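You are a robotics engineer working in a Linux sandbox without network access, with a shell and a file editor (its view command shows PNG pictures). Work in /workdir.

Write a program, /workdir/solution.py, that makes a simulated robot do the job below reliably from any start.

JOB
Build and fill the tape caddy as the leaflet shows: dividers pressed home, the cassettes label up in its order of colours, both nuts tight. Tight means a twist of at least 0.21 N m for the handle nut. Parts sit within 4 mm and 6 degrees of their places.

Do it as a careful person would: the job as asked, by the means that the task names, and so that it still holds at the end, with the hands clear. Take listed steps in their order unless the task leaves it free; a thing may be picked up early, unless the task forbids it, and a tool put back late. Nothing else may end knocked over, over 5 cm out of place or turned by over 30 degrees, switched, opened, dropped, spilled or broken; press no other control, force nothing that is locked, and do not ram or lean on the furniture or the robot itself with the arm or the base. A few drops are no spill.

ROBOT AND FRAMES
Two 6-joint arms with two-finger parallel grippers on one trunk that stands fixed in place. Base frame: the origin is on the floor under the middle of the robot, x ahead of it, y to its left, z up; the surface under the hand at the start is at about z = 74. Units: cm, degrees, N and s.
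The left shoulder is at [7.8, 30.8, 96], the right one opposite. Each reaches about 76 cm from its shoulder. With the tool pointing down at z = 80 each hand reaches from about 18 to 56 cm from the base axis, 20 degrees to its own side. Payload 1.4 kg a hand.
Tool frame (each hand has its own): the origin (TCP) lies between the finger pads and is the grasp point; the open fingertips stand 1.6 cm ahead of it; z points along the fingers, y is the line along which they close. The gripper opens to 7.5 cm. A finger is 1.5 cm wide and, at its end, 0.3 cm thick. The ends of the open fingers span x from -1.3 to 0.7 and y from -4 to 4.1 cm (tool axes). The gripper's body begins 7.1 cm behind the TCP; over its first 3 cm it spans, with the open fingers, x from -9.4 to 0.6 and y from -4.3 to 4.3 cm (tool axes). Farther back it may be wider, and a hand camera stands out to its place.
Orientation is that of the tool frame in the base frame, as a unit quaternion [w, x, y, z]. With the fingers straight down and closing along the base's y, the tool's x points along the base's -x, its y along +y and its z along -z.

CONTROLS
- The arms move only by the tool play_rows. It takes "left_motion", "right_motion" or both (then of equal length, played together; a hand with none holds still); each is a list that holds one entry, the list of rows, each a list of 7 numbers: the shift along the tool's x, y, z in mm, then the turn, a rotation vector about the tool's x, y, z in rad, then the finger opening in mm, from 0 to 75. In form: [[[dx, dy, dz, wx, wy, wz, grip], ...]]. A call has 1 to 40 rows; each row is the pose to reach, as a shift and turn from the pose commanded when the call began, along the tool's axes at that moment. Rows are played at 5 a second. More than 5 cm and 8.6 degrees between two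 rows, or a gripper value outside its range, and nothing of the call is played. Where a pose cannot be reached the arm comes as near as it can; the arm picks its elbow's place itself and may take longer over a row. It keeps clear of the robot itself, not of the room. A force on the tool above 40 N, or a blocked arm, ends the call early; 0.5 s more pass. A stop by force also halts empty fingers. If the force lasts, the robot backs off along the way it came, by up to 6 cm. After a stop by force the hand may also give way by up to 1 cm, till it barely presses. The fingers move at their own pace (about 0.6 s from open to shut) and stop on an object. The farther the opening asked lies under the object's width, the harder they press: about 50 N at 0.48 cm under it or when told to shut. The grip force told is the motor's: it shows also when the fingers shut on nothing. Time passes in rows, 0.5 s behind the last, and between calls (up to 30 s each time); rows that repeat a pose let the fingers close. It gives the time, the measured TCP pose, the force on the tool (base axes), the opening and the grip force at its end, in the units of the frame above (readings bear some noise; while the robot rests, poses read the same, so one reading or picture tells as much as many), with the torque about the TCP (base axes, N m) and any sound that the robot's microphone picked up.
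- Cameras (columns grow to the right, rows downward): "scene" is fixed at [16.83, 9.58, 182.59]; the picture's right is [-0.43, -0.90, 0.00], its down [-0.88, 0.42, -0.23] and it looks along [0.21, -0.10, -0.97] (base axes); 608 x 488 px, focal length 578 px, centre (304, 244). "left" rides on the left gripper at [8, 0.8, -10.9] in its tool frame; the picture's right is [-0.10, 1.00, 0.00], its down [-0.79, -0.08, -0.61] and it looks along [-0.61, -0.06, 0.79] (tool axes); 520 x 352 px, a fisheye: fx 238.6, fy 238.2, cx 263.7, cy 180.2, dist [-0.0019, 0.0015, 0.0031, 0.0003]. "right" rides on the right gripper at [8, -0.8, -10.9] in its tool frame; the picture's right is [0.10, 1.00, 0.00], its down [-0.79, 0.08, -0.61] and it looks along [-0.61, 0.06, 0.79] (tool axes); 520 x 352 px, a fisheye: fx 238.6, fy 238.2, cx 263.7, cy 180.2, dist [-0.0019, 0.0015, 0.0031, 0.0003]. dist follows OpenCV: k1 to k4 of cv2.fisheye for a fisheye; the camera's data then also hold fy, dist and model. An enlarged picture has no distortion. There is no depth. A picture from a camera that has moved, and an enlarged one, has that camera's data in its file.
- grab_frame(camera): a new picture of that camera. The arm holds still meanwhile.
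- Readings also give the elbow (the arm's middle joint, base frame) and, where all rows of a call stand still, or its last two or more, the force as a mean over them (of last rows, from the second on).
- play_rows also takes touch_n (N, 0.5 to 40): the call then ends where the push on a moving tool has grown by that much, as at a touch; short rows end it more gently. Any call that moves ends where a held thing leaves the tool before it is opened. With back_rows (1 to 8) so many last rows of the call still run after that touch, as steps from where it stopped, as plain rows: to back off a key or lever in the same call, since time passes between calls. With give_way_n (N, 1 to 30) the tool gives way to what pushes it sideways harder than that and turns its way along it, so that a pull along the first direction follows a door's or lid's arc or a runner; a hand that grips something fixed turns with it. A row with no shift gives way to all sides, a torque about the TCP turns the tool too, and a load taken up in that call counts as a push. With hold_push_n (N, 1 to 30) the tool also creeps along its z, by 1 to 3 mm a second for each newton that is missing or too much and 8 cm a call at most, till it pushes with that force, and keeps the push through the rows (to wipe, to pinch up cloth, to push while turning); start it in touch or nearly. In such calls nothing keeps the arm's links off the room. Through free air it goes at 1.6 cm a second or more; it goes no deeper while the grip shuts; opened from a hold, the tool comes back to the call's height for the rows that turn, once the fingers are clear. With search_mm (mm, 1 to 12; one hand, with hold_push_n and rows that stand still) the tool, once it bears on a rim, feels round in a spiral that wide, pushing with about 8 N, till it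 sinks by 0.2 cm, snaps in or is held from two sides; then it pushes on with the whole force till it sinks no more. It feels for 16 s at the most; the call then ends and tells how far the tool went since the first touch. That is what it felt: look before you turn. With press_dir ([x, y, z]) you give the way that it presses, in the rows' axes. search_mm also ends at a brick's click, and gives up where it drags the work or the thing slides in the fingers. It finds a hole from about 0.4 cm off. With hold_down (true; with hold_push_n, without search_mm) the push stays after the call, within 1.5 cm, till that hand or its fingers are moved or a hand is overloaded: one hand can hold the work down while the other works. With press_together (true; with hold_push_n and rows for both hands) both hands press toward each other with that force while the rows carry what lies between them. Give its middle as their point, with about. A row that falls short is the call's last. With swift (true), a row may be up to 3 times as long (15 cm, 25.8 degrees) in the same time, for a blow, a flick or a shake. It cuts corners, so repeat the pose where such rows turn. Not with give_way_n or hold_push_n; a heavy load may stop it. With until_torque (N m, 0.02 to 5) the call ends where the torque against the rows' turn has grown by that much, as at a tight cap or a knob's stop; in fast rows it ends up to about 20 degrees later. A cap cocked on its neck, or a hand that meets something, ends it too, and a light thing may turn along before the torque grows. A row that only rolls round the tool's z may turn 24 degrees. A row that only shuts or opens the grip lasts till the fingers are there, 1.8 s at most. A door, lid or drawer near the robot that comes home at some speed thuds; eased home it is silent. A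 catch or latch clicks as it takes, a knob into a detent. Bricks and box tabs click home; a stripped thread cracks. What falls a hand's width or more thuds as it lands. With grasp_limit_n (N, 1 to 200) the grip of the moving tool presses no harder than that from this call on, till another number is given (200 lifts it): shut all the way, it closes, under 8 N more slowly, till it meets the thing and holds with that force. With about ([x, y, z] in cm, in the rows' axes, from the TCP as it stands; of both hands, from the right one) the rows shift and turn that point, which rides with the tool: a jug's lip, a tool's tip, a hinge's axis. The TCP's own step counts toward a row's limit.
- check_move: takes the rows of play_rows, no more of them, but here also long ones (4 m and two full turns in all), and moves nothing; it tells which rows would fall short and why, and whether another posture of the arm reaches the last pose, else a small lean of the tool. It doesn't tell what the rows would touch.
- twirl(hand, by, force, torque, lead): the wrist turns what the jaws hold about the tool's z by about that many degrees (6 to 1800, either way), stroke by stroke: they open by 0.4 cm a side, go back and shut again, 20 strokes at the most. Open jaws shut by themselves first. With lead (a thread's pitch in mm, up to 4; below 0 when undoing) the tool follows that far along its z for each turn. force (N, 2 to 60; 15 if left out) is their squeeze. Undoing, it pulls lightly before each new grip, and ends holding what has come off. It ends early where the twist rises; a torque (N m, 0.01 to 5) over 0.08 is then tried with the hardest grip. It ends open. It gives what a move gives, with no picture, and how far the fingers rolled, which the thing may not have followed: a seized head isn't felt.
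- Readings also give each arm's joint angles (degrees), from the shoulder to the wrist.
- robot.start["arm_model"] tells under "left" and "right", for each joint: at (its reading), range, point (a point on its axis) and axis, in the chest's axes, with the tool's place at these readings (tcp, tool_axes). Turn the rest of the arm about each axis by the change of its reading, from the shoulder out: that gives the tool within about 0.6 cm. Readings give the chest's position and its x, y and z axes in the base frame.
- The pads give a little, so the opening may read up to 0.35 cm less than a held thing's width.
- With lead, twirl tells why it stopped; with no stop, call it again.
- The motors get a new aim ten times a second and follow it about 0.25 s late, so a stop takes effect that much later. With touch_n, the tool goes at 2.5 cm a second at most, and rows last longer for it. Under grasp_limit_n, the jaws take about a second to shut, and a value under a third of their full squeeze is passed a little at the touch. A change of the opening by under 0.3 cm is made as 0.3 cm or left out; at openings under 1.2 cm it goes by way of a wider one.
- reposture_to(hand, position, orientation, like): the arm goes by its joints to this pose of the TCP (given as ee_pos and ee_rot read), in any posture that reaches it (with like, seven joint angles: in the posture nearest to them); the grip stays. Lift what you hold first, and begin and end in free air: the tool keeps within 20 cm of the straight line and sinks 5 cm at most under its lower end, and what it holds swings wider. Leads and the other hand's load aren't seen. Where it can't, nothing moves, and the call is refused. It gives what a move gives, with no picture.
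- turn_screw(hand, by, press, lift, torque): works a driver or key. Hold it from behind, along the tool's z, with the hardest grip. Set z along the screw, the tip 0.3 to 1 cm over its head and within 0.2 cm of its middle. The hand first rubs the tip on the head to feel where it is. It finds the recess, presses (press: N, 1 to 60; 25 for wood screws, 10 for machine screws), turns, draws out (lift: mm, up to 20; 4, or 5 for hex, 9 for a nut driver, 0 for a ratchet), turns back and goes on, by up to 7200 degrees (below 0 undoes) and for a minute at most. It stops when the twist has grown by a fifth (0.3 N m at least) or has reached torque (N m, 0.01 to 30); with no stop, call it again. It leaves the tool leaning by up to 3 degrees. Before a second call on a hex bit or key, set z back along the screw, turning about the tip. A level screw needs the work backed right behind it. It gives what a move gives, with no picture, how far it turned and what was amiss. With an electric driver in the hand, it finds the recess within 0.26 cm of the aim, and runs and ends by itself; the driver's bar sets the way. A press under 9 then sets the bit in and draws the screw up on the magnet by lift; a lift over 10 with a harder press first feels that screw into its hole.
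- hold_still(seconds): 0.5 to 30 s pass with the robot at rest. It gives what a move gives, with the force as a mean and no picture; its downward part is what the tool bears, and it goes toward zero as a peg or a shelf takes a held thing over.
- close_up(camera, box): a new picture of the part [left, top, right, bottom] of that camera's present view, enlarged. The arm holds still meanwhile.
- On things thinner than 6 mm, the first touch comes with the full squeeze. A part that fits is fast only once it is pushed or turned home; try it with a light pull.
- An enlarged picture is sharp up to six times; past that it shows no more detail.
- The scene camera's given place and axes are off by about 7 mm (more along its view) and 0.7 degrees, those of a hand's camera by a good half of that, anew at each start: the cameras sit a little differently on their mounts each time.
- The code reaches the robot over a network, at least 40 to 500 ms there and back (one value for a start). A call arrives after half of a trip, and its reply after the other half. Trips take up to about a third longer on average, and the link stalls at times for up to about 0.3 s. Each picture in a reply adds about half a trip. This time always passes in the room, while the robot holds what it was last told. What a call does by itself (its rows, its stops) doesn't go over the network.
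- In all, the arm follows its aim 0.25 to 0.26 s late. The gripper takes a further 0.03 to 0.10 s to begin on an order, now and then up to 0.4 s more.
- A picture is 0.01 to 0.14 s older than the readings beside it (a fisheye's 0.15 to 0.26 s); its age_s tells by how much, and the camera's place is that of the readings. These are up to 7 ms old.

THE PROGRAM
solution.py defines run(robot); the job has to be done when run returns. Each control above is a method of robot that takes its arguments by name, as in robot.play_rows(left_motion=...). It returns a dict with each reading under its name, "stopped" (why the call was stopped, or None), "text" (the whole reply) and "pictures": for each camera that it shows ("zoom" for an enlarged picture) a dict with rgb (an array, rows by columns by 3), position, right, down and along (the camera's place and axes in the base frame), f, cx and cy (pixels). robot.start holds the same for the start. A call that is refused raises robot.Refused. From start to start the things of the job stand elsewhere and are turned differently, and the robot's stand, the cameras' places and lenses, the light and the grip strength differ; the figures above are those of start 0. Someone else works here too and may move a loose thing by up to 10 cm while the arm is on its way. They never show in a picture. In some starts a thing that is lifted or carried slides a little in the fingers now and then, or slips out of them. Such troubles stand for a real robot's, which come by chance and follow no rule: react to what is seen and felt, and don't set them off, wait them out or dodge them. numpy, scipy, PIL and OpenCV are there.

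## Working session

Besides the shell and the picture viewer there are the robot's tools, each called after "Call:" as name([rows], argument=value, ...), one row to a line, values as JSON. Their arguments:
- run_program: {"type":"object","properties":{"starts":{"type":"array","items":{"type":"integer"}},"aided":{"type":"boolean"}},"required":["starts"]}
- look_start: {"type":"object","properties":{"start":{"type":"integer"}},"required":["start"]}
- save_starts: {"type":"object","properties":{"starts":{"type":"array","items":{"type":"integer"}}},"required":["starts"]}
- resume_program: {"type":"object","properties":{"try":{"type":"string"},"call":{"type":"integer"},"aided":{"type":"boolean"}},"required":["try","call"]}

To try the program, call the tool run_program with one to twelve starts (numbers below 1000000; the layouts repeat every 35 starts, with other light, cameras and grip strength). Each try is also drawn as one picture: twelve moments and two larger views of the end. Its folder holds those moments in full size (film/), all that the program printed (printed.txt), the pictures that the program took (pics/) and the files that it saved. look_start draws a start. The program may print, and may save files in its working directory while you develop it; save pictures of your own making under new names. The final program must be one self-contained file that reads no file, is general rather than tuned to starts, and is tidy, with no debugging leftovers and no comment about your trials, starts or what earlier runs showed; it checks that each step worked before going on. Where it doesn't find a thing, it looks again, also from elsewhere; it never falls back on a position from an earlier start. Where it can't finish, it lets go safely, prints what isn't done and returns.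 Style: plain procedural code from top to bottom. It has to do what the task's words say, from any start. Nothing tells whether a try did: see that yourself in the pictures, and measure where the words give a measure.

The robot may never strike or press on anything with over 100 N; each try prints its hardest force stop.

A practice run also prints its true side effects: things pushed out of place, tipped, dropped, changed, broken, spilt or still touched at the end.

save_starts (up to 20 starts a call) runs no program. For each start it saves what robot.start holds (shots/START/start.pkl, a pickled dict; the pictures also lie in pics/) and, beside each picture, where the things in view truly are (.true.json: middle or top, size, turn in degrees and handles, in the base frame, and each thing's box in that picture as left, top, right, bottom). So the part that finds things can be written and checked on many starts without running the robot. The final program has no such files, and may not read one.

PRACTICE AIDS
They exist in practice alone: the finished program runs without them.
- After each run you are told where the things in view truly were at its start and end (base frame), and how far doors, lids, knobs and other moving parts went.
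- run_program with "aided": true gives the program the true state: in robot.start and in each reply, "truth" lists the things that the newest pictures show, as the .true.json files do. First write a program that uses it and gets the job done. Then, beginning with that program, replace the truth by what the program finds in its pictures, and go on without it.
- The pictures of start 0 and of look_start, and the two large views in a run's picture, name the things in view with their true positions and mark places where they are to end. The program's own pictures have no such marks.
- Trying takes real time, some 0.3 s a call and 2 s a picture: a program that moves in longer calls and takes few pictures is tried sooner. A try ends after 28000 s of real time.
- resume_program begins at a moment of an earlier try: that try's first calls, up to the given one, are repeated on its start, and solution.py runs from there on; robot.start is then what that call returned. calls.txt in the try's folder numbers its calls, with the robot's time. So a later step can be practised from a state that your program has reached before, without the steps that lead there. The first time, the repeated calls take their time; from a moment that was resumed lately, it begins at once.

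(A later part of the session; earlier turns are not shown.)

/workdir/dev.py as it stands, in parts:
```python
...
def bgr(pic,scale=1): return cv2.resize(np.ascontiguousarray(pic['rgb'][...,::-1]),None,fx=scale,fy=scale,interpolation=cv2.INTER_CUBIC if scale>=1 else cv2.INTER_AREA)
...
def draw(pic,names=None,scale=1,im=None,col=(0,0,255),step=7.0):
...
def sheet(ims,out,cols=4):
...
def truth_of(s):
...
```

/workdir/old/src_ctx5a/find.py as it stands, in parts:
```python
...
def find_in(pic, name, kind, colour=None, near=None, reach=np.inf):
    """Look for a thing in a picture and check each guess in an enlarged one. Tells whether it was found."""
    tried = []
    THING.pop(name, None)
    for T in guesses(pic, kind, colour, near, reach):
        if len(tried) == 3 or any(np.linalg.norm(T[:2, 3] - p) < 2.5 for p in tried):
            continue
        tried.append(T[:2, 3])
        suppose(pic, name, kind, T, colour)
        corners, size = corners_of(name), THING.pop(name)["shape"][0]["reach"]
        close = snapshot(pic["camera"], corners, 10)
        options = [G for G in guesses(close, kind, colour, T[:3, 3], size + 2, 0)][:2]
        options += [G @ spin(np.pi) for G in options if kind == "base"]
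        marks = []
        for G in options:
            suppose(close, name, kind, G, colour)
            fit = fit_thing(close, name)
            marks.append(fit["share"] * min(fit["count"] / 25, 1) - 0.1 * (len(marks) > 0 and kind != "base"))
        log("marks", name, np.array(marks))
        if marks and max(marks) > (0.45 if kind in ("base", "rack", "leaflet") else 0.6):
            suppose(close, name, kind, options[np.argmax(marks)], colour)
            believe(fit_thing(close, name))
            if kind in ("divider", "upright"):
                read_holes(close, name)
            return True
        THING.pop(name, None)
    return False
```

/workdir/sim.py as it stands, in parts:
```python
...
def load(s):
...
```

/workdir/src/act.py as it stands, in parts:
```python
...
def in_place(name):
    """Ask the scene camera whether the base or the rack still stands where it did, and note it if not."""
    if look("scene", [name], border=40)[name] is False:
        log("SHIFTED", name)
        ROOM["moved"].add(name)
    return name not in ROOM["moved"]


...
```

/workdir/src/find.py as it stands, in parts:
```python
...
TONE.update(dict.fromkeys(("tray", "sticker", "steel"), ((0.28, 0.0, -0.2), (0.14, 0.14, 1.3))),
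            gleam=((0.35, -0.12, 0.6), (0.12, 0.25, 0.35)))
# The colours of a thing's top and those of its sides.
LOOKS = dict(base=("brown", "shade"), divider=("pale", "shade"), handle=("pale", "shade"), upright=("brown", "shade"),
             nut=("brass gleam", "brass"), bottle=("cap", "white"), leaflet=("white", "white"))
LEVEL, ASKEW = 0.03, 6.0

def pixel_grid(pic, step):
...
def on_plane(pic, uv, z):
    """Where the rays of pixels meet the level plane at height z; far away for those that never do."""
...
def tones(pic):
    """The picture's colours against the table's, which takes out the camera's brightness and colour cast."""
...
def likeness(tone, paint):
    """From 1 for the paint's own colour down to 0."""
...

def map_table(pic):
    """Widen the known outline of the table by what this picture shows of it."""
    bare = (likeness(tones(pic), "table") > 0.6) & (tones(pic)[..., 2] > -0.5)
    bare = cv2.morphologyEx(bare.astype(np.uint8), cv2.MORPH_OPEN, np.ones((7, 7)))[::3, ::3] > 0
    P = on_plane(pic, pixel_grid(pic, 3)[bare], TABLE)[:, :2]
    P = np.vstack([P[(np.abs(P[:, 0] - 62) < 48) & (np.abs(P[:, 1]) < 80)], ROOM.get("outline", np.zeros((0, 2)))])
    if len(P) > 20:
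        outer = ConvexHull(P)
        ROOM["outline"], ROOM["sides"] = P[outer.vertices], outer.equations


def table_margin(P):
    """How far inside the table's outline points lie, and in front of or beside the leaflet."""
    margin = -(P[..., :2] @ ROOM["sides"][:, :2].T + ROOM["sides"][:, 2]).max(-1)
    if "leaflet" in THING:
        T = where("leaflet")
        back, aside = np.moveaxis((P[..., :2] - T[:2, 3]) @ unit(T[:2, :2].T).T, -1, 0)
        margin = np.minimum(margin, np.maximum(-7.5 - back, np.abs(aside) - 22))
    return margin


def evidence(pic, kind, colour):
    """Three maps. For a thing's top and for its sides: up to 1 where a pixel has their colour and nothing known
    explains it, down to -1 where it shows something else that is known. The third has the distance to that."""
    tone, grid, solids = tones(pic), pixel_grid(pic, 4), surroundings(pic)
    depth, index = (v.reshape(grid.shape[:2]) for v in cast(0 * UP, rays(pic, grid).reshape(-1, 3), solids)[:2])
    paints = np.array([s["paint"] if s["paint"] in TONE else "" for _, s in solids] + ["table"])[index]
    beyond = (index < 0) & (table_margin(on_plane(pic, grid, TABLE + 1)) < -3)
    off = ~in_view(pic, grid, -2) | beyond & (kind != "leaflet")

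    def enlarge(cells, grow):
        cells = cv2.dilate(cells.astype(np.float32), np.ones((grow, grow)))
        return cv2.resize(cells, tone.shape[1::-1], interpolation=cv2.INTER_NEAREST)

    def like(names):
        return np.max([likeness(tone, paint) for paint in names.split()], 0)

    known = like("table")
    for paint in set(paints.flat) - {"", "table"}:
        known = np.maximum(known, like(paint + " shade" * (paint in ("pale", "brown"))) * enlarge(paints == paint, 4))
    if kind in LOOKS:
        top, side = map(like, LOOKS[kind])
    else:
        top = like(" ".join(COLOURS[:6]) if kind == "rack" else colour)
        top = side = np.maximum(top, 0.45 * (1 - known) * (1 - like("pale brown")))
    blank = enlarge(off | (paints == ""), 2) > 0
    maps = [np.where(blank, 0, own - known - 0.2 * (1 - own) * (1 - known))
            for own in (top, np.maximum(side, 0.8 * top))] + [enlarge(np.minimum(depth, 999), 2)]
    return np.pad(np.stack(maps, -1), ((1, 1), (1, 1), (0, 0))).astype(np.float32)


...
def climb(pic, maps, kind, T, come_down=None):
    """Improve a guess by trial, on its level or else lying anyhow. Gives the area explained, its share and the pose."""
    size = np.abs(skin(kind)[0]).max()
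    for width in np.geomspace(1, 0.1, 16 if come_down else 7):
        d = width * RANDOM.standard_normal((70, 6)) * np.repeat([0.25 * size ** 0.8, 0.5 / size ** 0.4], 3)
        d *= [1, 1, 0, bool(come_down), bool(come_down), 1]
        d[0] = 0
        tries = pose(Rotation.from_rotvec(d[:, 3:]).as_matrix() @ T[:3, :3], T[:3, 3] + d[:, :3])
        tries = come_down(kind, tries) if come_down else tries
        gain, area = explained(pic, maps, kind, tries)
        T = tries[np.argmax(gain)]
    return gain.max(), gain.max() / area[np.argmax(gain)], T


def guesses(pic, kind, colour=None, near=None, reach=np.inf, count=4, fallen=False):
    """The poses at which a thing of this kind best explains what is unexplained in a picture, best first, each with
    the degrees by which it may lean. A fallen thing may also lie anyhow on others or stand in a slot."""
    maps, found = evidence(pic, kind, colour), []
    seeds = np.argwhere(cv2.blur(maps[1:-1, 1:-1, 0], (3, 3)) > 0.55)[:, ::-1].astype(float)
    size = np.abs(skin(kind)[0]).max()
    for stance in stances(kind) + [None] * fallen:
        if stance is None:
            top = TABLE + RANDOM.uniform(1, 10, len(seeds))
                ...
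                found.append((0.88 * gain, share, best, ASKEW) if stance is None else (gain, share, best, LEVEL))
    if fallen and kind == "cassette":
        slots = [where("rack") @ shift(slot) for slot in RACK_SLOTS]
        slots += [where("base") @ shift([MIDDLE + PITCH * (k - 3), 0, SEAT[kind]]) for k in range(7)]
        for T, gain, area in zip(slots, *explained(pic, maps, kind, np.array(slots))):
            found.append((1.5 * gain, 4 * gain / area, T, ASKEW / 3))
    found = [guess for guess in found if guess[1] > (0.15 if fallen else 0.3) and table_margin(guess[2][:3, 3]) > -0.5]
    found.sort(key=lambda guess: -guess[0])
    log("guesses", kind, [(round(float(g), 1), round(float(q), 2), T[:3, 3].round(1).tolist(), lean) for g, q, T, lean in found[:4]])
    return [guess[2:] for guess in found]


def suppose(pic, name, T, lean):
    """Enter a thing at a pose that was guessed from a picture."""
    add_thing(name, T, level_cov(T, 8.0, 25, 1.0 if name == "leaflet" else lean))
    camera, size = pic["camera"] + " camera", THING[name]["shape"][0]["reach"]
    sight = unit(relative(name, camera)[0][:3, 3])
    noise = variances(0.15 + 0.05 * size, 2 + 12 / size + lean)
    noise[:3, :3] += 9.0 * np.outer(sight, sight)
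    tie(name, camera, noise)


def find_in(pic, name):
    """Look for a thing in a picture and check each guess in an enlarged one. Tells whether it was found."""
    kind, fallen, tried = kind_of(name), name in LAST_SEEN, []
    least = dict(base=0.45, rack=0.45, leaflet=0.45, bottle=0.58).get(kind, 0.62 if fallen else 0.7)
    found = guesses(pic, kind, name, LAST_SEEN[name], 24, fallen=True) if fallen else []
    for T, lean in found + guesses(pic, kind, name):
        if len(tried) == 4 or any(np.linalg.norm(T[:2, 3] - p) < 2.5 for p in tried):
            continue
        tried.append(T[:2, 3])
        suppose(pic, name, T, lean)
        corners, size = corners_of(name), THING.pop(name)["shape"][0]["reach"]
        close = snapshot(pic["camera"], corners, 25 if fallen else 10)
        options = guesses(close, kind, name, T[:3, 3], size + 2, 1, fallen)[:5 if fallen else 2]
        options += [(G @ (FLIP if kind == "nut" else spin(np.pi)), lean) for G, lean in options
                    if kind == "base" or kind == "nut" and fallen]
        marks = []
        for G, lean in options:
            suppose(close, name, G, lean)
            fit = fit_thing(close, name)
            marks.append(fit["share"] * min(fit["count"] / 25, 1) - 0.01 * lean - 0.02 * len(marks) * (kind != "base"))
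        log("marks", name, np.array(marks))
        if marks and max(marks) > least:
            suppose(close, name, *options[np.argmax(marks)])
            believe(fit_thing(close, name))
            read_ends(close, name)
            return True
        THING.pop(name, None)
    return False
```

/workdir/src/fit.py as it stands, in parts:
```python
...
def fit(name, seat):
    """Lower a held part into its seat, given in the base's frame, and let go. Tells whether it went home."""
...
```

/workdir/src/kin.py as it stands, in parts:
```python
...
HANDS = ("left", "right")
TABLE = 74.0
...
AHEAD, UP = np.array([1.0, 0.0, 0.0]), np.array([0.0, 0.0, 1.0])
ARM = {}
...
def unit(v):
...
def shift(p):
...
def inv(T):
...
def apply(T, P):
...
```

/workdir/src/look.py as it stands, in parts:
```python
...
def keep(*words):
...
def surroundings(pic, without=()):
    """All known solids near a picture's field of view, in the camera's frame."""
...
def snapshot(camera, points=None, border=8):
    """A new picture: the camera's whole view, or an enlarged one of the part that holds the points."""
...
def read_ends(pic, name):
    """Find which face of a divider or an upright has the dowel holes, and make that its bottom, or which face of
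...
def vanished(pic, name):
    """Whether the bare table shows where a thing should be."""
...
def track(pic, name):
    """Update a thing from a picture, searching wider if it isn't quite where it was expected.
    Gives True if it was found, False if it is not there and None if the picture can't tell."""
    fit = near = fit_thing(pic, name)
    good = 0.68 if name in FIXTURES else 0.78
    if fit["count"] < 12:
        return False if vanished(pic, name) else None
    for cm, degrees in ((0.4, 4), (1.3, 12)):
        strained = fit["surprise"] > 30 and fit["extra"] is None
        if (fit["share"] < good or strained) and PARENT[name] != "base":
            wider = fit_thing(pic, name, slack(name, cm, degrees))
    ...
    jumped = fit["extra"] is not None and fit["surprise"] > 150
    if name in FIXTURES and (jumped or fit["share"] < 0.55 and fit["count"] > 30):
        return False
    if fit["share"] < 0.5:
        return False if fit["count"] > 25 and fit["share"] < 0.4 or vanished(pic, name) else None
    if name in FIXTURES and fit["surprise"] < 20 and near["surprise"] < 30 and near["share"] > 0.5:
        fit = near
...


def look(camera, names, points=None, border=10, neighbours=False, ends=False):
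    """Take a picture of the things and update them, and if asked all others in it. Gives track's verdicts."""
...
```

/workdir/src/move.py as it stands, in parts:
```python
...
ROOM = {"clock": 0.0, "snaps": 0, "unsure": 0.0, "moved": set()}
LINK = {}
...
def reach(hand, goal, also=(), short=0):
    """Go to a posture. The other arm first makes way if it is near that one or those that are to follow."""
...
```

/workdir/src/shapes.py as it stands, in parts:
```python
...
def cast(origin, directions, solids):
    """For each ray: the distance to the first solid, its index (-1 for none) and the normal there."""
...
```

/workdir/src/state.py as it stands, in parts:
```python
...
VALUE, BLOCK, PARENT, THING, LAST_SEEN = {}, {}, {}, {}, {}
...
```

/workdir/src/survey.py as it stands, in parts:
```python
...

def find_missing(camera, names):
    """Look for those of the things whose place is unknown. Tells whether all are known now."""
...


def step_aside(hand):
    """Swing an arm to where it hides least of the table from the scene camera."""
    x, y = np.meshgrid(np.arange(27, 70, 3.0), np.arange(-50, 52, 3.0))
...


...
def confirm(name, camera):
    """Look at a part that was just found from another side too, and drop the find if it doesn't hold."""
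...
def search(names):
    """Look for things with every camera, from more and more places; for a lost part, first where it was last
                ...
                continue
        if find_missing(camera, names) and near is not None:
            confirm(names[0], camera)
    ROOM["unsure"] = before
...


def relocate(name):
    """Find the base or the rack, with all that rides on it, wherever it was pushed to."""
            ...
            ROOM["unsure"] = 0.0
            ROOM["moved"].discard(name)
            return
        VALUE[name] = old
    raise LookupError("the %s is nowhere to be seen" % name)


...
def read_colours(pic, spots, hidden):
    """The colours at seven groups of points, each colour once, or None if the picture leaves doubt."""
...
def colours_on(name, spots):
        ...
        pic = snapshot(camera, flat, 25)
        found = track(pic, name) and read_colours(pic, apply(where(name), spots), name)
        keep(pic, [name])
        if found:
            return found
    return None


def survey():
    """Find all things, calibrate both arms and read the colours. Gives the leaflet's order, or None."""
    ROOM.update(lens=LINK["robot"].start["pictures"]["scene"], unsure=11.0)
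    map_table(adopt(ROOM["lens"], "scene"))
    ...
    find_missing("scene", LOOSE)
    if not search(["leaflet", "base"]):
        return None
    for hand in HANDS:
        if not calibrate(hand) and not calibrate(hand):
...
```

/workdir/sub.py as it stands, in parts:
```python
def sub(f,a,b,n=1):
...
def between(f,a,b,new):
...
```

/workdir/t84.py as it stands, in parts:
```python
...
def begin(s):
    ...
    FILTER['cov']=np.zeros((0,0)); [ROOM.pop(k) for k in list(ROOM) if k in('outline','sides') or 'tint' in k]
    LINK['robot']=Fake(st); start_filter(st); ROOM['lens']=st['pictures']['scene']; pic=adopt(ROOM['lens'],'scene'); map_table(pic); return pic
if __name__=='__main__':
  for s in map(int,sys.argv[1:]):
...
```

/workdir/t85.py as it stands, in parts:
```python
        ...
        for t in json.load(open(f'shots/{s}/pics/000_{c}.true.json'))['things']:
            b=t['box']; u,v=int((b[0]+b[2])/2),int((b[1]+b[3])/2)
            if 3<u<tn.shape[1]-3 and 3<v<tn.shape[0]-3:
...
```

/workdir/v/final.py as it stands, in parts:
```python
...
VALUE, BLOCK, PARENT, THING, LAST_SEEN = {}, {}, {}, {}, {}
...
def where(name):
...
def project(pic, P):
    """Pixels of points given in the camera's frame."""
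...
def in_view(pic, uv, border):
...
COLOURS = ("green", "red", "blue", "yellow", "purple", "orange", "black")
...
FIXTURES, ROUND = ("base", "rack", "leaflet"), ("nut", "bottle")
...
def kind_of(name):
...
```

View /workdir/v/m.jpg

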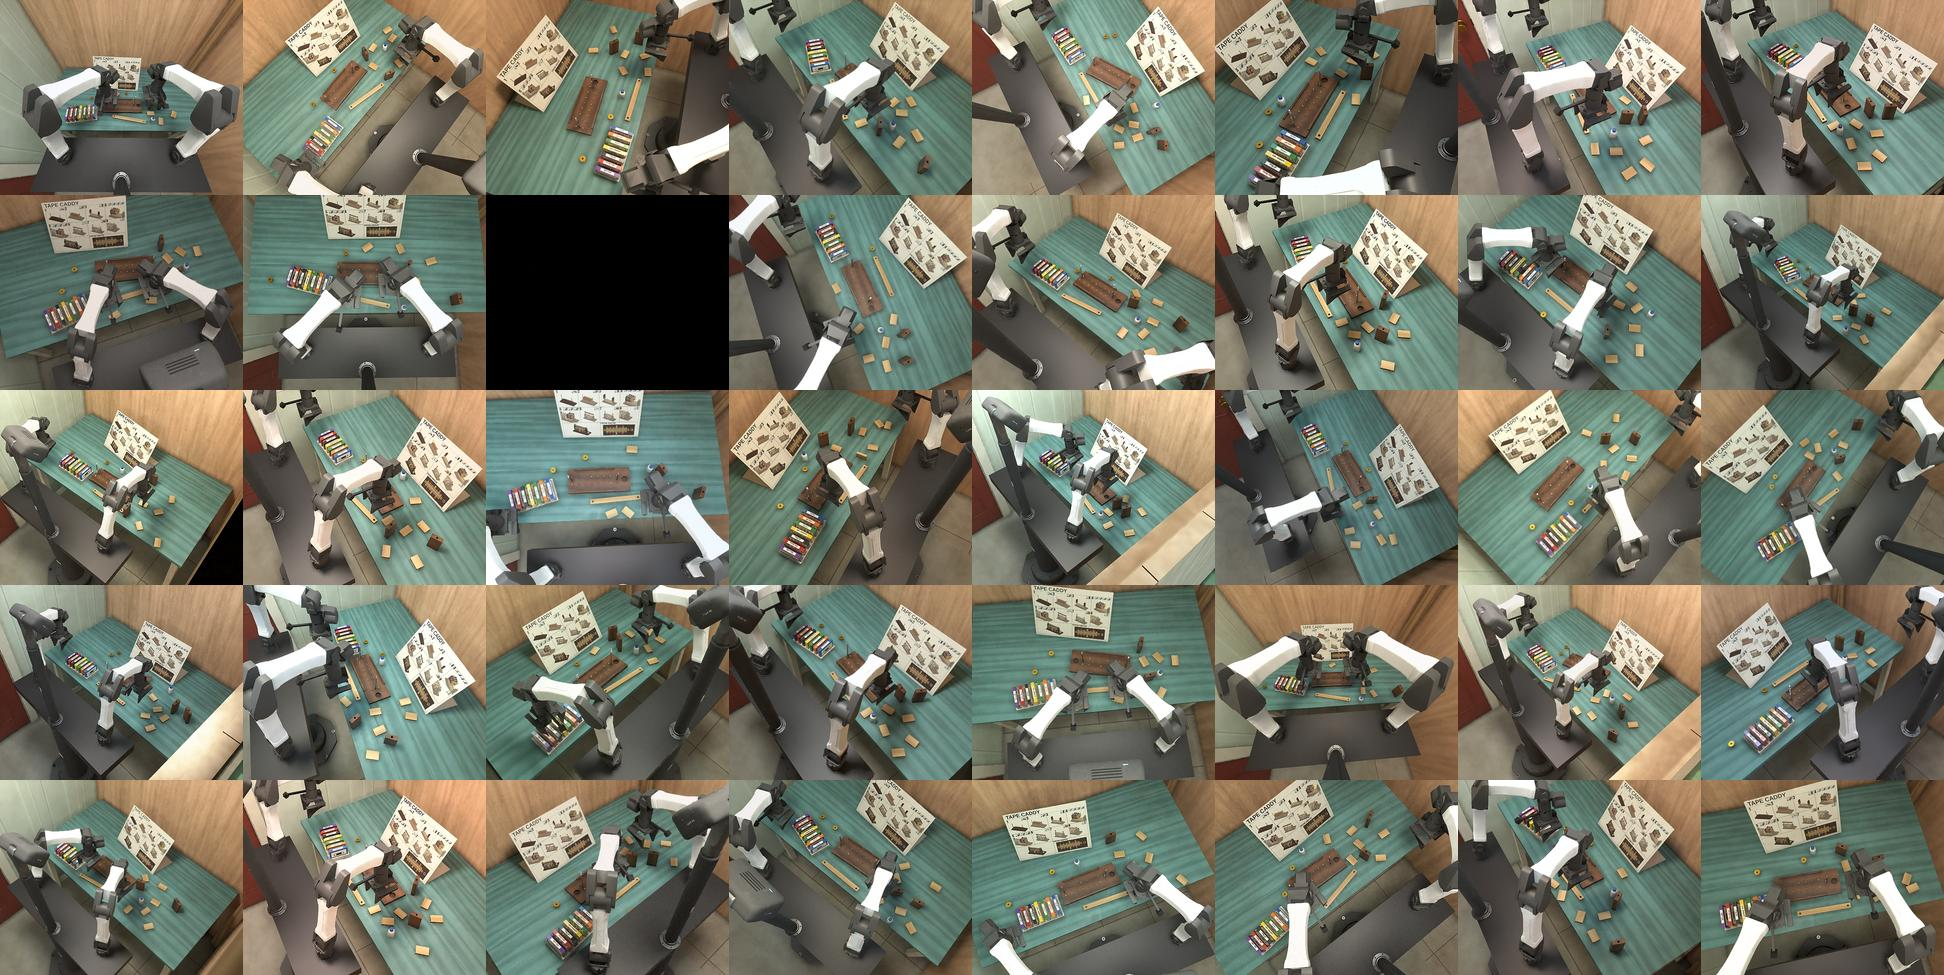

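```bash
cd /workdir && export OMP_NUM_THREADS=1 OPENBLAS_NUM_THREADS=1 && python -c "
import json; t=json.load(open('shots/53/pics/000_scene.true.json'))['things']; print(t[0]); print([x['name'] for x in t])"; sed -i "s/b=t\['box'\]/b=[v for k,v in t.items() if 'box' in k or 'pixel' in k or 'picture' in k][0]/" t85.py; python t85.py && python t86.py
```

```text
{'name': 'caddy base', 'centre': [50.0, 9.0, 81.7], 'size': [33.2, 13.2, 15.4], 'yaw': -90.0, 'tilt': 0, 'foot_top_z': [74.0, 89.4], 'box': [202, 193, 362, 260]}
['caddy base', 'caddy upright', 'caddy upright', 'caddy handle', 'head cleaner bottle', 'green cassette', 'red cassette', 'blue cassette', 'yellow cassette', 'purple cassette', 'orange cassette', 'black cassette', 'tape divider', 'tape divider', 'tape divider', 'tape divider']Traceback (most recent call last):
  File "/workdir/t85.py", line 11, in <module>
    b=[v for k,v in t.items() if 'box' in k or 'pixel' in k or 'picture' in k][0]; u,v=int((b[0]+b[2])/2),int((b[1]+b[3])/2)
      ~~~~~~~~~~~~~~~~~~~~~~~~~~~~~~~~~~~~~~~~~~~~~~~~~~~~~~~~~~~~~~~~~~~~~~~~^^^
IndexError: list index out of range
```

```bash
cd /workdir && export OMP_NUM_THREADS=1 OPENBLAS_NUM_THREADS=1 && sed -i "s/b=\[v for.*\]\[0\]; u,v/b=t.get('box',[0,0,0,0]); u,v/" t85.py; python t85.py && python t86.py
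```

```text
{'caddy handle', 'caddy base', 'tape divider', 'yellow cassette', 'head cleaner bottle', 'caddy upright', 'green cassette', 'purple cassette', 'black cassette', 'orange cassette', 'blue cassette', 'red cassette'}
```

View /workdir/v/m.jpg

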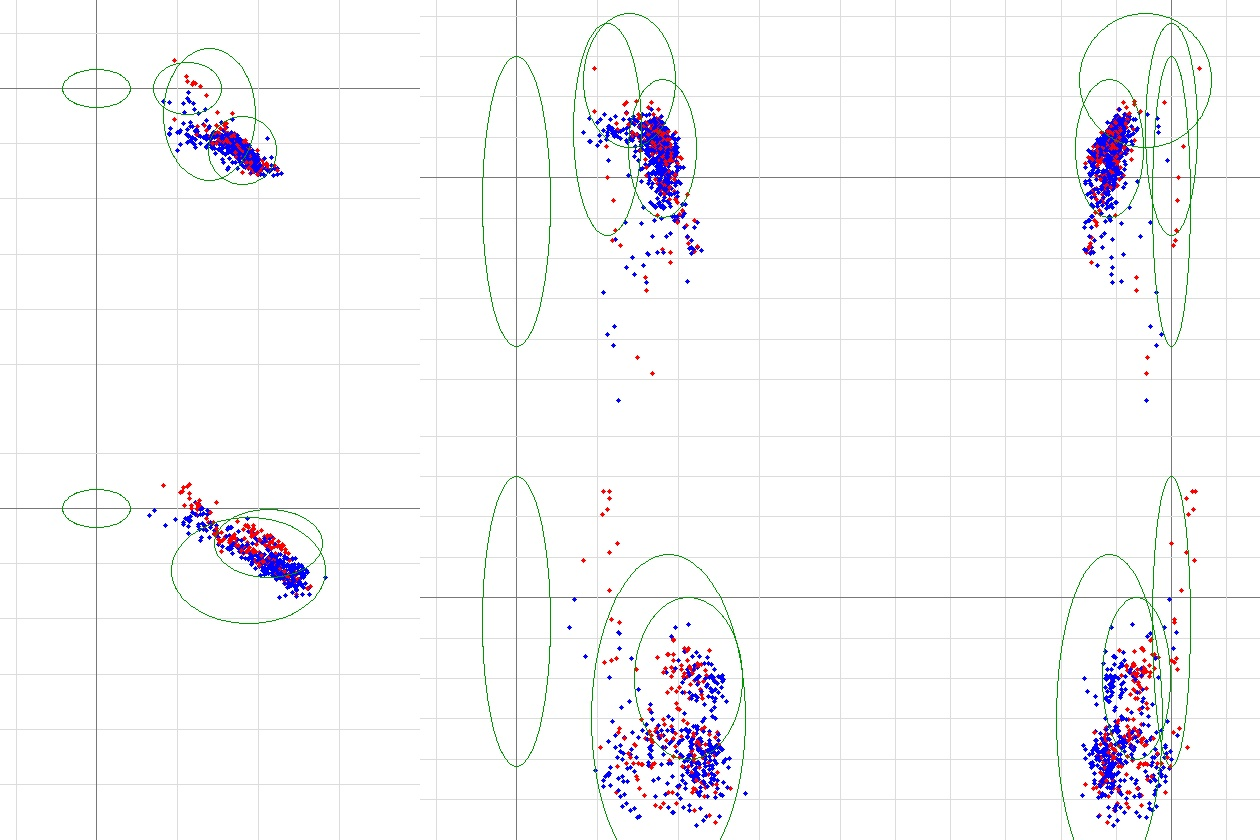

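```bash
cd /workdir && export OMP_NUM_THREADS=1 OPENBLAS_NUM_THREADS=1 && cp -r src old/src_ctx11a && cat > t87.py <<'E'
# guess-stage benchmark: rank and share of the right guesses
exec(open('t84.py').read().split("if __name__")[0])
LAST=[]
def log(*w):
    if w[0]=='guesses': LAST[:]=w[2]
src=open('src/find.py').read().replace('for g, q, T, lean in found[:4]','for g, q, T, lean in found'); exec(src[src.index('def guesses'):src.index('def suppose')])
NAMES=dict(base='caddy base',rack='yellow cassette',handle='caddy handle',bottle='head cleaner bottle',upright='caddy upright',divider='tape divider')
kinds=os.environ.get('K',' '.join(NAMES)).split()
for s in map(int,sys.argv[1:]):
    pic=begin(s); find_in(pic,'leaflet'); out=[] if 'leaflet' in THING else ['NO LEAFLET']
    things=json.load(open(f'shots/{s}/pics/000_scene.true.json'))['things']
    for kind in kinds:
        true=[t for t in things if t['name']==NAMES[kind] and 'box' in t]
        guesses(pic,kind,kind,count=8 if kind=='divider' else 4); res=[]
        uv=[project(pic,apply(inv(where('scene camera')),np.array(g[2]))) for g in LAST]
        hit=set()
        for t in true:
            P=apply(inv(where('scene camera')),np.array(t['centre'])+np.array([(x,y,0) for x in(-1,0,1) for y in(-1,0,1)])*dict(base=[5,13,0],rack=[5,10,0],handle=[1,10,0]).get(kind,[3,3,0]))
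            if np.mean((cast(0*UP,unit(P),surroundings(pic))[0]>np.linalg.norm(P,axis=1))&in_view(pic,project(pic,P),0))<0.95: continue
            k=[i for i,g in enumerate(LAST) if np.linalg.norm(np.subtract(g[2],t['centre'])[:2])<5]
            res.append('%d:%.2f'%(k[0],LAST[k[0]][1]) if k else 'MISS')
        if kind=='divider' and res and 'MISS' not in res: res=['%d min %.2f'%(len(res),min(float(r.split(':')[1]) for r in res))]
        if res: out.append(kind[:3]+' '+','.join(res))
    print(s,' | '.join(out),flush=True)
E
(python t87.py $(seq 35 44) $(seq 46 54) > v/a.txt &  python t87.py $(seq 70 89) > v/b.txt; wait); cat v/a.txt v/b.txt
```

```text
35 han 0:0.85 | bot 3:0.54 | div 2 min 0.77
36 bas 0:0.95 | han 0:0.55 | bot 1:0.57 | upr MISS,MISS | div 2 min 0.61
37 bas 0:0.96 | rac MISS | han 0:0.97 | bot 0:0.44 | upr MISS | div 4 min 0.65
38 rac 0:0.47 | bot 7:0.60 | upr MISS,2:0.72 | div 4 min 0.75
39 rac MISS | bot 4:0.56 | upr MISS,MISS | div 0:0.95,MISS,5:0.82,1:0.94
40 bas 0:0.80 | han 0:0.87 | bot 0:0.51 | div 3 min 0.79
41 bot 0:0.66 | upr 0:0.90,1:0.50 | div 4 min 0.65
42 bot 0:0.41 | upr 3:0.93,8:0.70 | div 4 min 0.62
43 upr MISS | div 2 min 0.88
44 div 1 min 0.89
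46 bas 0:0.86 | rac 0:0.43 | han 0:0.92 | bot 4:0.65 | upr MISS,MISS | div 3 min 0.76
47 bas 0:0.90 | rac 0:0.40 | han 0:0.90 | bot 5:0.62 | upr MISS,MISS | div 3 min 0.75
48 bot 0:0.65 | upr MISS,MISS | div 2:0.81,0:0.85,4:0.78,MISS
49 bot 4:0.70 | upr MISS | div 4 min 0.85
50 rac 0:0.41 | bot 5:0.55 | upr 0:0.77,2:0.74 | div 2 min 0.79
51 rac 0:0.41 | div 2 min 0.47
52 rac 0:0.40 | upr 1:0.97,6:0.79 | div 0:0.85,MISS,1:0.89,2:0.77
53 bas 0:0.86 | rac 0:0.39 | han 5:0.89 | bot 4:0.69 | upr 8:0.72 | div MISS
54 rac 0:0.39 | bot 0:0.61 | upr 7:0.83,MISS | div 4 min 0.75
70 bot MISS | upr MISS,MISS | div 3 min 0.71
71 bas 0:0.92 | rac 0:0.44 | bot 4:0.66 | upr MISS | div 4 min 0.80
72 bas 0:0.98 | rac MISS | upr 9:0.84,8:0.89 | div 2 min 0.74
73 bot 0:0.51 | upr MISS,4:0.81 | div 4 min 0.78
74 rac 0:0.43 | bot 6:0.58 | upr 0:0.89,1:0.76 | div 3 min 0.78
75 bot 2:0.43 | upr MISS,MISS | div 3:0.70,MISS,12:0.56,0:0.86
76 han 0:0.79 | bot 0:0.63 | upr MISS,8:0.81 | div 3 min 0.66
77 rac 0:0.39 | bot 6:0.55 | upr 10:0.71 | div MISS,2:0.88,15:0.71
78 bot 0:0.66 | upr MISS | div 2 min 0.89
79 NO LEAFLET | han 0:0.85 | bot 0:0.63 | div 1 min 0.76
80 rac 0:0.36 | bot 5:0.62 | upr 1:0.80,0:0.78 | div 2 min 0.41
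81 rac MISS | upr 7:0.83 | div 2 min 0.83
82 bot 0:0.68 | upr 9:0.78,10:0.83 | div 4 min 0.71
83 bot 0:0.70 | upr 3:0.93,9:0.72 | div 3 min 0.38
84 upr 2:0.79
85 rac 0:0.44 | han 0:0.89 | upr MISS | div 2 min 0.82
86 bas 0:0.92 | rac 0:0.42 | han 0:0.82 | bot 3:0.61 | upr MISS | div 2 min 0.89
87 bot 0:0.58 | upr MISS,MISS | div 4 min 0.83
88 bot 0:0.47 | upr 5:0.70,3:0.74 | div 3 min 0.61
89 han 0:0.86 | bot 0:0.72 | upr 8:0.91 | div 1 min 0.71
```

```bash
cd /workdir && export OMP_NUM_THREADS=1 OPENBLAS_NUM_THREADS=1 && cat > t88.py <<'E'
exec(open('t84.py').read().split("if __name__")[0])
def log(*w): print(*w)
ims=[]
for a in sys.argv[1:]:
    s,kind=a.split(':'); s=int(s)
    _l=log; log=lambda *w:0
    pic=begin(s); find_in(pic,'leaflet') if kind!='leaflet' else 0; log=_l
    g=guesses(pic,kind,kind); m=evidence(pic,kind,kind)[1:-1,1:-1,0]
    print([t['centre'] for t in truth_of(s) if t['name']=='yellow cassette'])
    im=bgr(pic)
    if g:
        n=kind+' 1'*(kind in('divider','upright','nut')); suppose(pic,n,*g[0]); draw(pic,[n],im=im)
    ims+=[im,np.dstack([np.clip(128+127*m,0,255).astype(np.uint8)]*3)]
sheet([cv2.resize(i,None,fx=0.75,fy=0.75) for i in ims],'v/m.jpg',4)
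E
python t88.py 37:rack 39:rack 72:rack 81:rack 79:leaflet 53:rack
```

```text
guesses rack []
[[42.2, 38.1, 78.0]]
guesses rack []
[[39.2, 31.9, 78.0]]
guesses rack [(214.8, 0.4, [39.9, 38.8, 75.2], 0.03)]
[[42.2, 38.1, 78.0]]
guesses rack []
[[44.8, 45.3, 78.0]]
guesses leaflet [(452.3, 0.39, [71.3, -10.5, 87.2], 0.03)]
[[41.9, 31.6, 78.0]]
guesses rack [(203.2, 0.37, [42.5, 44.4, 75.2], 0.03)]
[[43.0, 43.8, 78.0]]
```

View /workdir/v/m.jpg

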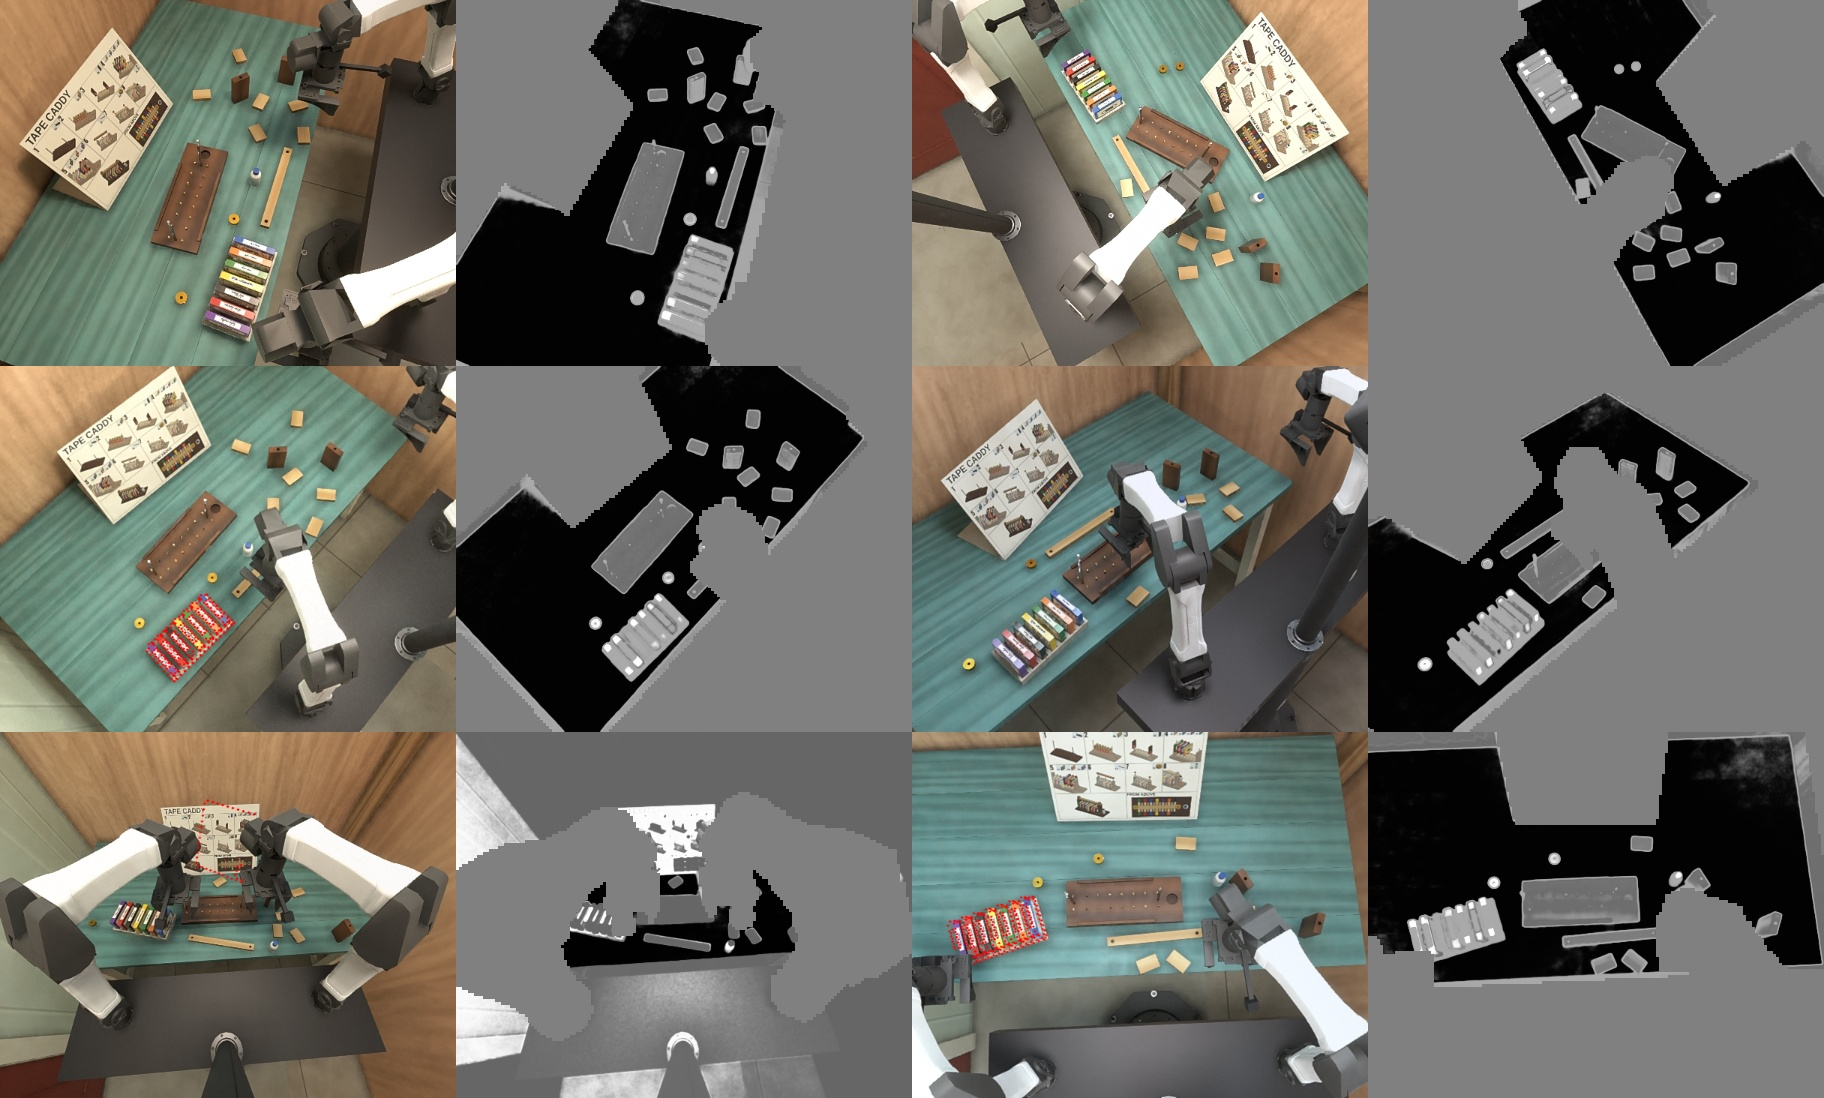

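```bash
cd /workdir && export OMP_NUM_THREADS=1 OPENBLAS_NUM_THREADS=1 && grep -n "ROOM" src/state.py && cat > e.py <<'E'
from sub import *
sub('find.py','''            gleam=((0.35, -0.12, 0.6), (0.12, 0.25, 0.35)))''','''            gleam=((0.35, -0.12, 0.6), (0.12, 0.25, 0.35)), bleached=((0.29, -0.19, 0.32), (0.11, 0.1, 0.22)))''')
between('find.py','LOOKS = dict(','LEVEL, ASKEW','''LOOKS = dict(base=("brown", "shade"), divider=("pale bleached", "shade"), handle=("pale bleached", "shade"),
             upright=("brown", "shade"), nut=("brass gleam", "brass"), bottle=("cap", "white"),
             leaflet=("white", "white"), rack=(" ".join(COLOURS[:6]), "tray"))
''')
between('find.py','def map_table','def evidence','''def map_table(pic):
    """Widen the known outline of the table by what a picture shows of it. Tells whether it shows any."""
    bare = (likeness(tones(pic), "table") > 0.6) & (tones(pic)[..., 2] > -0.5)
    bare = cv2.morphologyEx(bare.astype(np.uint8), cv2.MORPH_OPEN, np.ones((7, 7)))[::3, ::3] > 0
    P = on_plane(pic, pixel_grid(pic, 3)[bare], TABLE)[:, :2]
    P = P[(np.abs(P[:, 0] - 62) < 48) & (np.abs(P[:, 1]) < 80)]
    if len(P) > 100:
        outer = ConvexHull(np.vstack([P, *ROOM["outline"]]))
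        ROOM["outline"], ROOM["sides"] = outer.points[outer.vertices], outer.equations
    return len(P) > 100


def table_margin(P):
    """How far points lie inside the table's outline, in front of or beside the leaflet and within reach."""
    margin = -(P[..., :2] @ ROOM["sides"][:, :2].T + ROOM["sides"][:, 2]).max(-1)
    if "leaflet" in THING:
        T = where("leaflet")
        back, aside = np.moveaxis((P[..., :2] - T[:2, 3]) @ unit(T[:2, :2].T).T, -1, 0)
        away = np.min([np.linalg.norm((P - ARM[hand]["foot"])[..., :2], axis=-1) for hand in HANDS], 0)
        margin = np.min([margin, np.maximum(-7.5 - back, np.abs(aside) - 22), 80 - away], 0)
    return margin


''')
sub('find.py','''    explains it, down to -1 where it shows something else that is known. The third has the distance to that."""''','''    explains it, down to -1 where it shows something else that is known. The third has the distance to that.
    With the colour None, any colour will do."""''')
between('find.py','''    if kind in LOOKS:
        top, side = map''','    blank = ','''    top, side = map(like, LOOKS.get(kind, [colour or "sticker"] * 2))
    motley = dict(rack=0.8, cassette=0.45).get(kind, 0) * (1 - like("pale bleached brown")) if colour else 0.7
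    top = np.maximum(top, motley * (1 - known))
''')
sub('find.py','for own in (top, np.maximum(side, 0.8 * top))]','for own in (top, np.maximum(side, 0.85 * top))]')
sub('find.py','def guesses(pic, kind, colour=None, near','def guesses(pic, kind, colour, near')
sub('find.py','16 if come_down else 7)','16 if come_down else 10)')
sub('find.py','''def find_in(pic, name):
    """Look for a thing in a picture and check each guess in an enlarged one. Tells whether it was found."""
    kind, fallen, tried = kind_of(name), name in LAST_SEEN, []''','''def find_in(pic, name, by_shape=False):
    """Look for a thing in a picture and check each guess in an enlarged one. Tells whether it was found."""
    kind, colour, fallen, tried = kind_of(name), None if by_shape else name, name in LAST_SEEN, []''')
sub('find.py','guesses(pic, kind, name, LAST_SEEN','guesses(pic, kind, colour, LAST_SEEN')
sub('find.py','guesses(pic, kind, name):','guesses(pic, kind, colour):')
sub('find.py','guesses(close, kind, name,','guesses(close, kind, colour,')
sub('find.py','''                    if kind == "base" or kind == "nut" and fallen]
''','''                    if kind == "base" or kind == "nut" and fallen]
        options += [(G @ shift([x, 0, 0]), lean) for G, lean in options if kind == "rack" for x in (-1.5, 1.5, -3, 3)]
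''')
sub('find.py','''            marks.append(fit["share"] * min(fit["count"] / 25, 1) - 0.01 * lean - 0.02 * len(marks) * (kind != "base"))''',
'''            rank = 0 if kind in FIXTURES else len(marks)
            marks.append(fit["share"] * min(fit["count"] / 25, 1) - 0.01 * lean - 0.02 * rank)''')
between('survey.py','def find_missing','def step_aside','''def find_missing(camera, names, by_shape=False):
    """Look for those of the things whose place is unknown. Tells whether all are known now."""
    if any(name not in THING for name in names):
        pic, failed = snapshot(camera), set()
        for name in names if map_table(pic) else []:
            if name not in THING and name.split()[0] not in failed and not find_in(pic, name, by_shape):
                failed.add(name.split()[0])
        keep(pic, list(THING))
    return all(name in THING for name in names)


''')
sub('survey.py','''        if find_missing(camera, names) and near is not None:
            confirm(names[0], camera)''','''        missing, by_shape = [name for name in names if name not in THING], k > 4 and k % 3 != 1
        find_missing(camera, missing, by_shape)
        for name in missing:
            if name in THING and (by_shape or near is not None):
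                confirm(name, camera)''')
sub('survey.py','''        found = track(pic, name) and read_colours(pic, apply(where(name), spots), name)
        keep(pic, [name])
        if found:
            return found
''','''        verdict = track(pic, name)
        found = verdict and read_colours(pic, apply(where(name), spots), name)
        keep(pic, [name])
        if found:
            return found
        if verdict is False:
            relocate(name)
''')
sub('survey.py','''    ROOM.update(lens=LINK["robot"].start["pictures"]["scene"], unsure=11.0)''','''    ROOM.update(lens=LINK["robot"].start["pictures"]["scene"], unsure=11.0, outline=[])''')
sub('survey.py','''    if not search(["leaflet", "base"]):
        return None
''','''    outline = ROOM["outline"]
    if not search(["leaflet", "base"]):
        return None
    ROOM["outline"] = outline  # What the hand cameras added before their calibration is too rough to keep.
''')
sub('survey.py','''            ROOM["moved"].discard(name)
''','''            ROOM["moved"].discard(name)
            THING[name]["in sight"] = camera == "scene"
''')
sub('find.py','''            read_ends(close, name)
''','''            read_ends(close, name)
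            THING[name]["in sight"] = pic["camera"] == "scene"
''')
sub('look.py','''    if name in FIXTURES and (jumped or fit["share"] < 0.55 and fit["count"] > 30):
        return False
    if fit["share"] < 0.5:
        return False if fit["count"] > 25 and fit["share"] < 0.4 or vanished(pic, name) else None
''','''    plain = fit["count"] > 25 and (pic["camera"] in HANDS or THING[name].get("in sight"))
    if name in FIXTURES and (jumped or plain and fit["share"] < 0.55):
        return False
    if fit["share"] < 0.5:
        return False if plain and fit["share"] < 0.4 or vanished(pic, name) else None
    if pic["camera"] == "scene":
        THING[name]["in sight"] = True
''')
sub('act.py','''    if look("scene", [name], border=40)[name] is False:
''','''    if look("scene", [name], border=40)[name] is False or not THING[name].get("in sight"):
''')
E
python e.py; grep -n "FIXTURES =" src/*.py; sed -i "s/ROOM\['lens'\]=st\['pictures'\]\['scene'\];/ROOM['lens']=st['pictures']['scene']; ROOM['outline']=[];/" t84.py
(K="rack divider handle" python t87.py $(seq 35 44) $(seq 46 54) > v/a.txt &  K="rack divider handle" python t87.py $(seq 70 89) > v/b.txt; wait); cat v/a.txt v/b.txt
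```

```text
python3.13: can't open file '/workdir/e.py': [Errno 2] No such file or directory
Traceback (most recent call last):
  File "/workdir/t87.py", line 10, in <module>
    pic=begin(s); find_in(pic,'leaflet'); out=[] if 'leaflet' in THING else ['NO LEAFLET']
  File "<string>", line 16, in begin
  File "/workdir/src/find.py", line 57, in map_table
    P = np.vstack([P[(np.abs(P[:, 0] - 62) < 48) & (np.abs(P[:, 1]) < 80)], ROOM.get("outline", np.zeros((0, 2)))])
ValueError: all the input array dimensions except for the concatenation axis must match exactly, but along dimension 1, the array at index 0 has size 2 and the array at index 1 has size 0
Traceback (most recent call last):
  File "/workdir/t87.py", line 10, in <module>
    pic=begin(s); find_in(pic,'leaflet'); out=[] if 'leaflet' in THING else ['NO LEAFLET']
  File "<string>", line 16, in begin
  File "/workdir/src/find.py", line 57, in map_table
    P = np.vstack([P[(np.abs(P[:, 0] - 62) < 48) & (np.abs(P[:, 1]) < 80)], ROOM.get("outline", np.zeros((0, 2)))])
ValueError: all the input array dimensions except for the concatenation axis must match exactly, but along dimension 1, the array at index 0 has size 2 and the array at index 1 has size 0
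```

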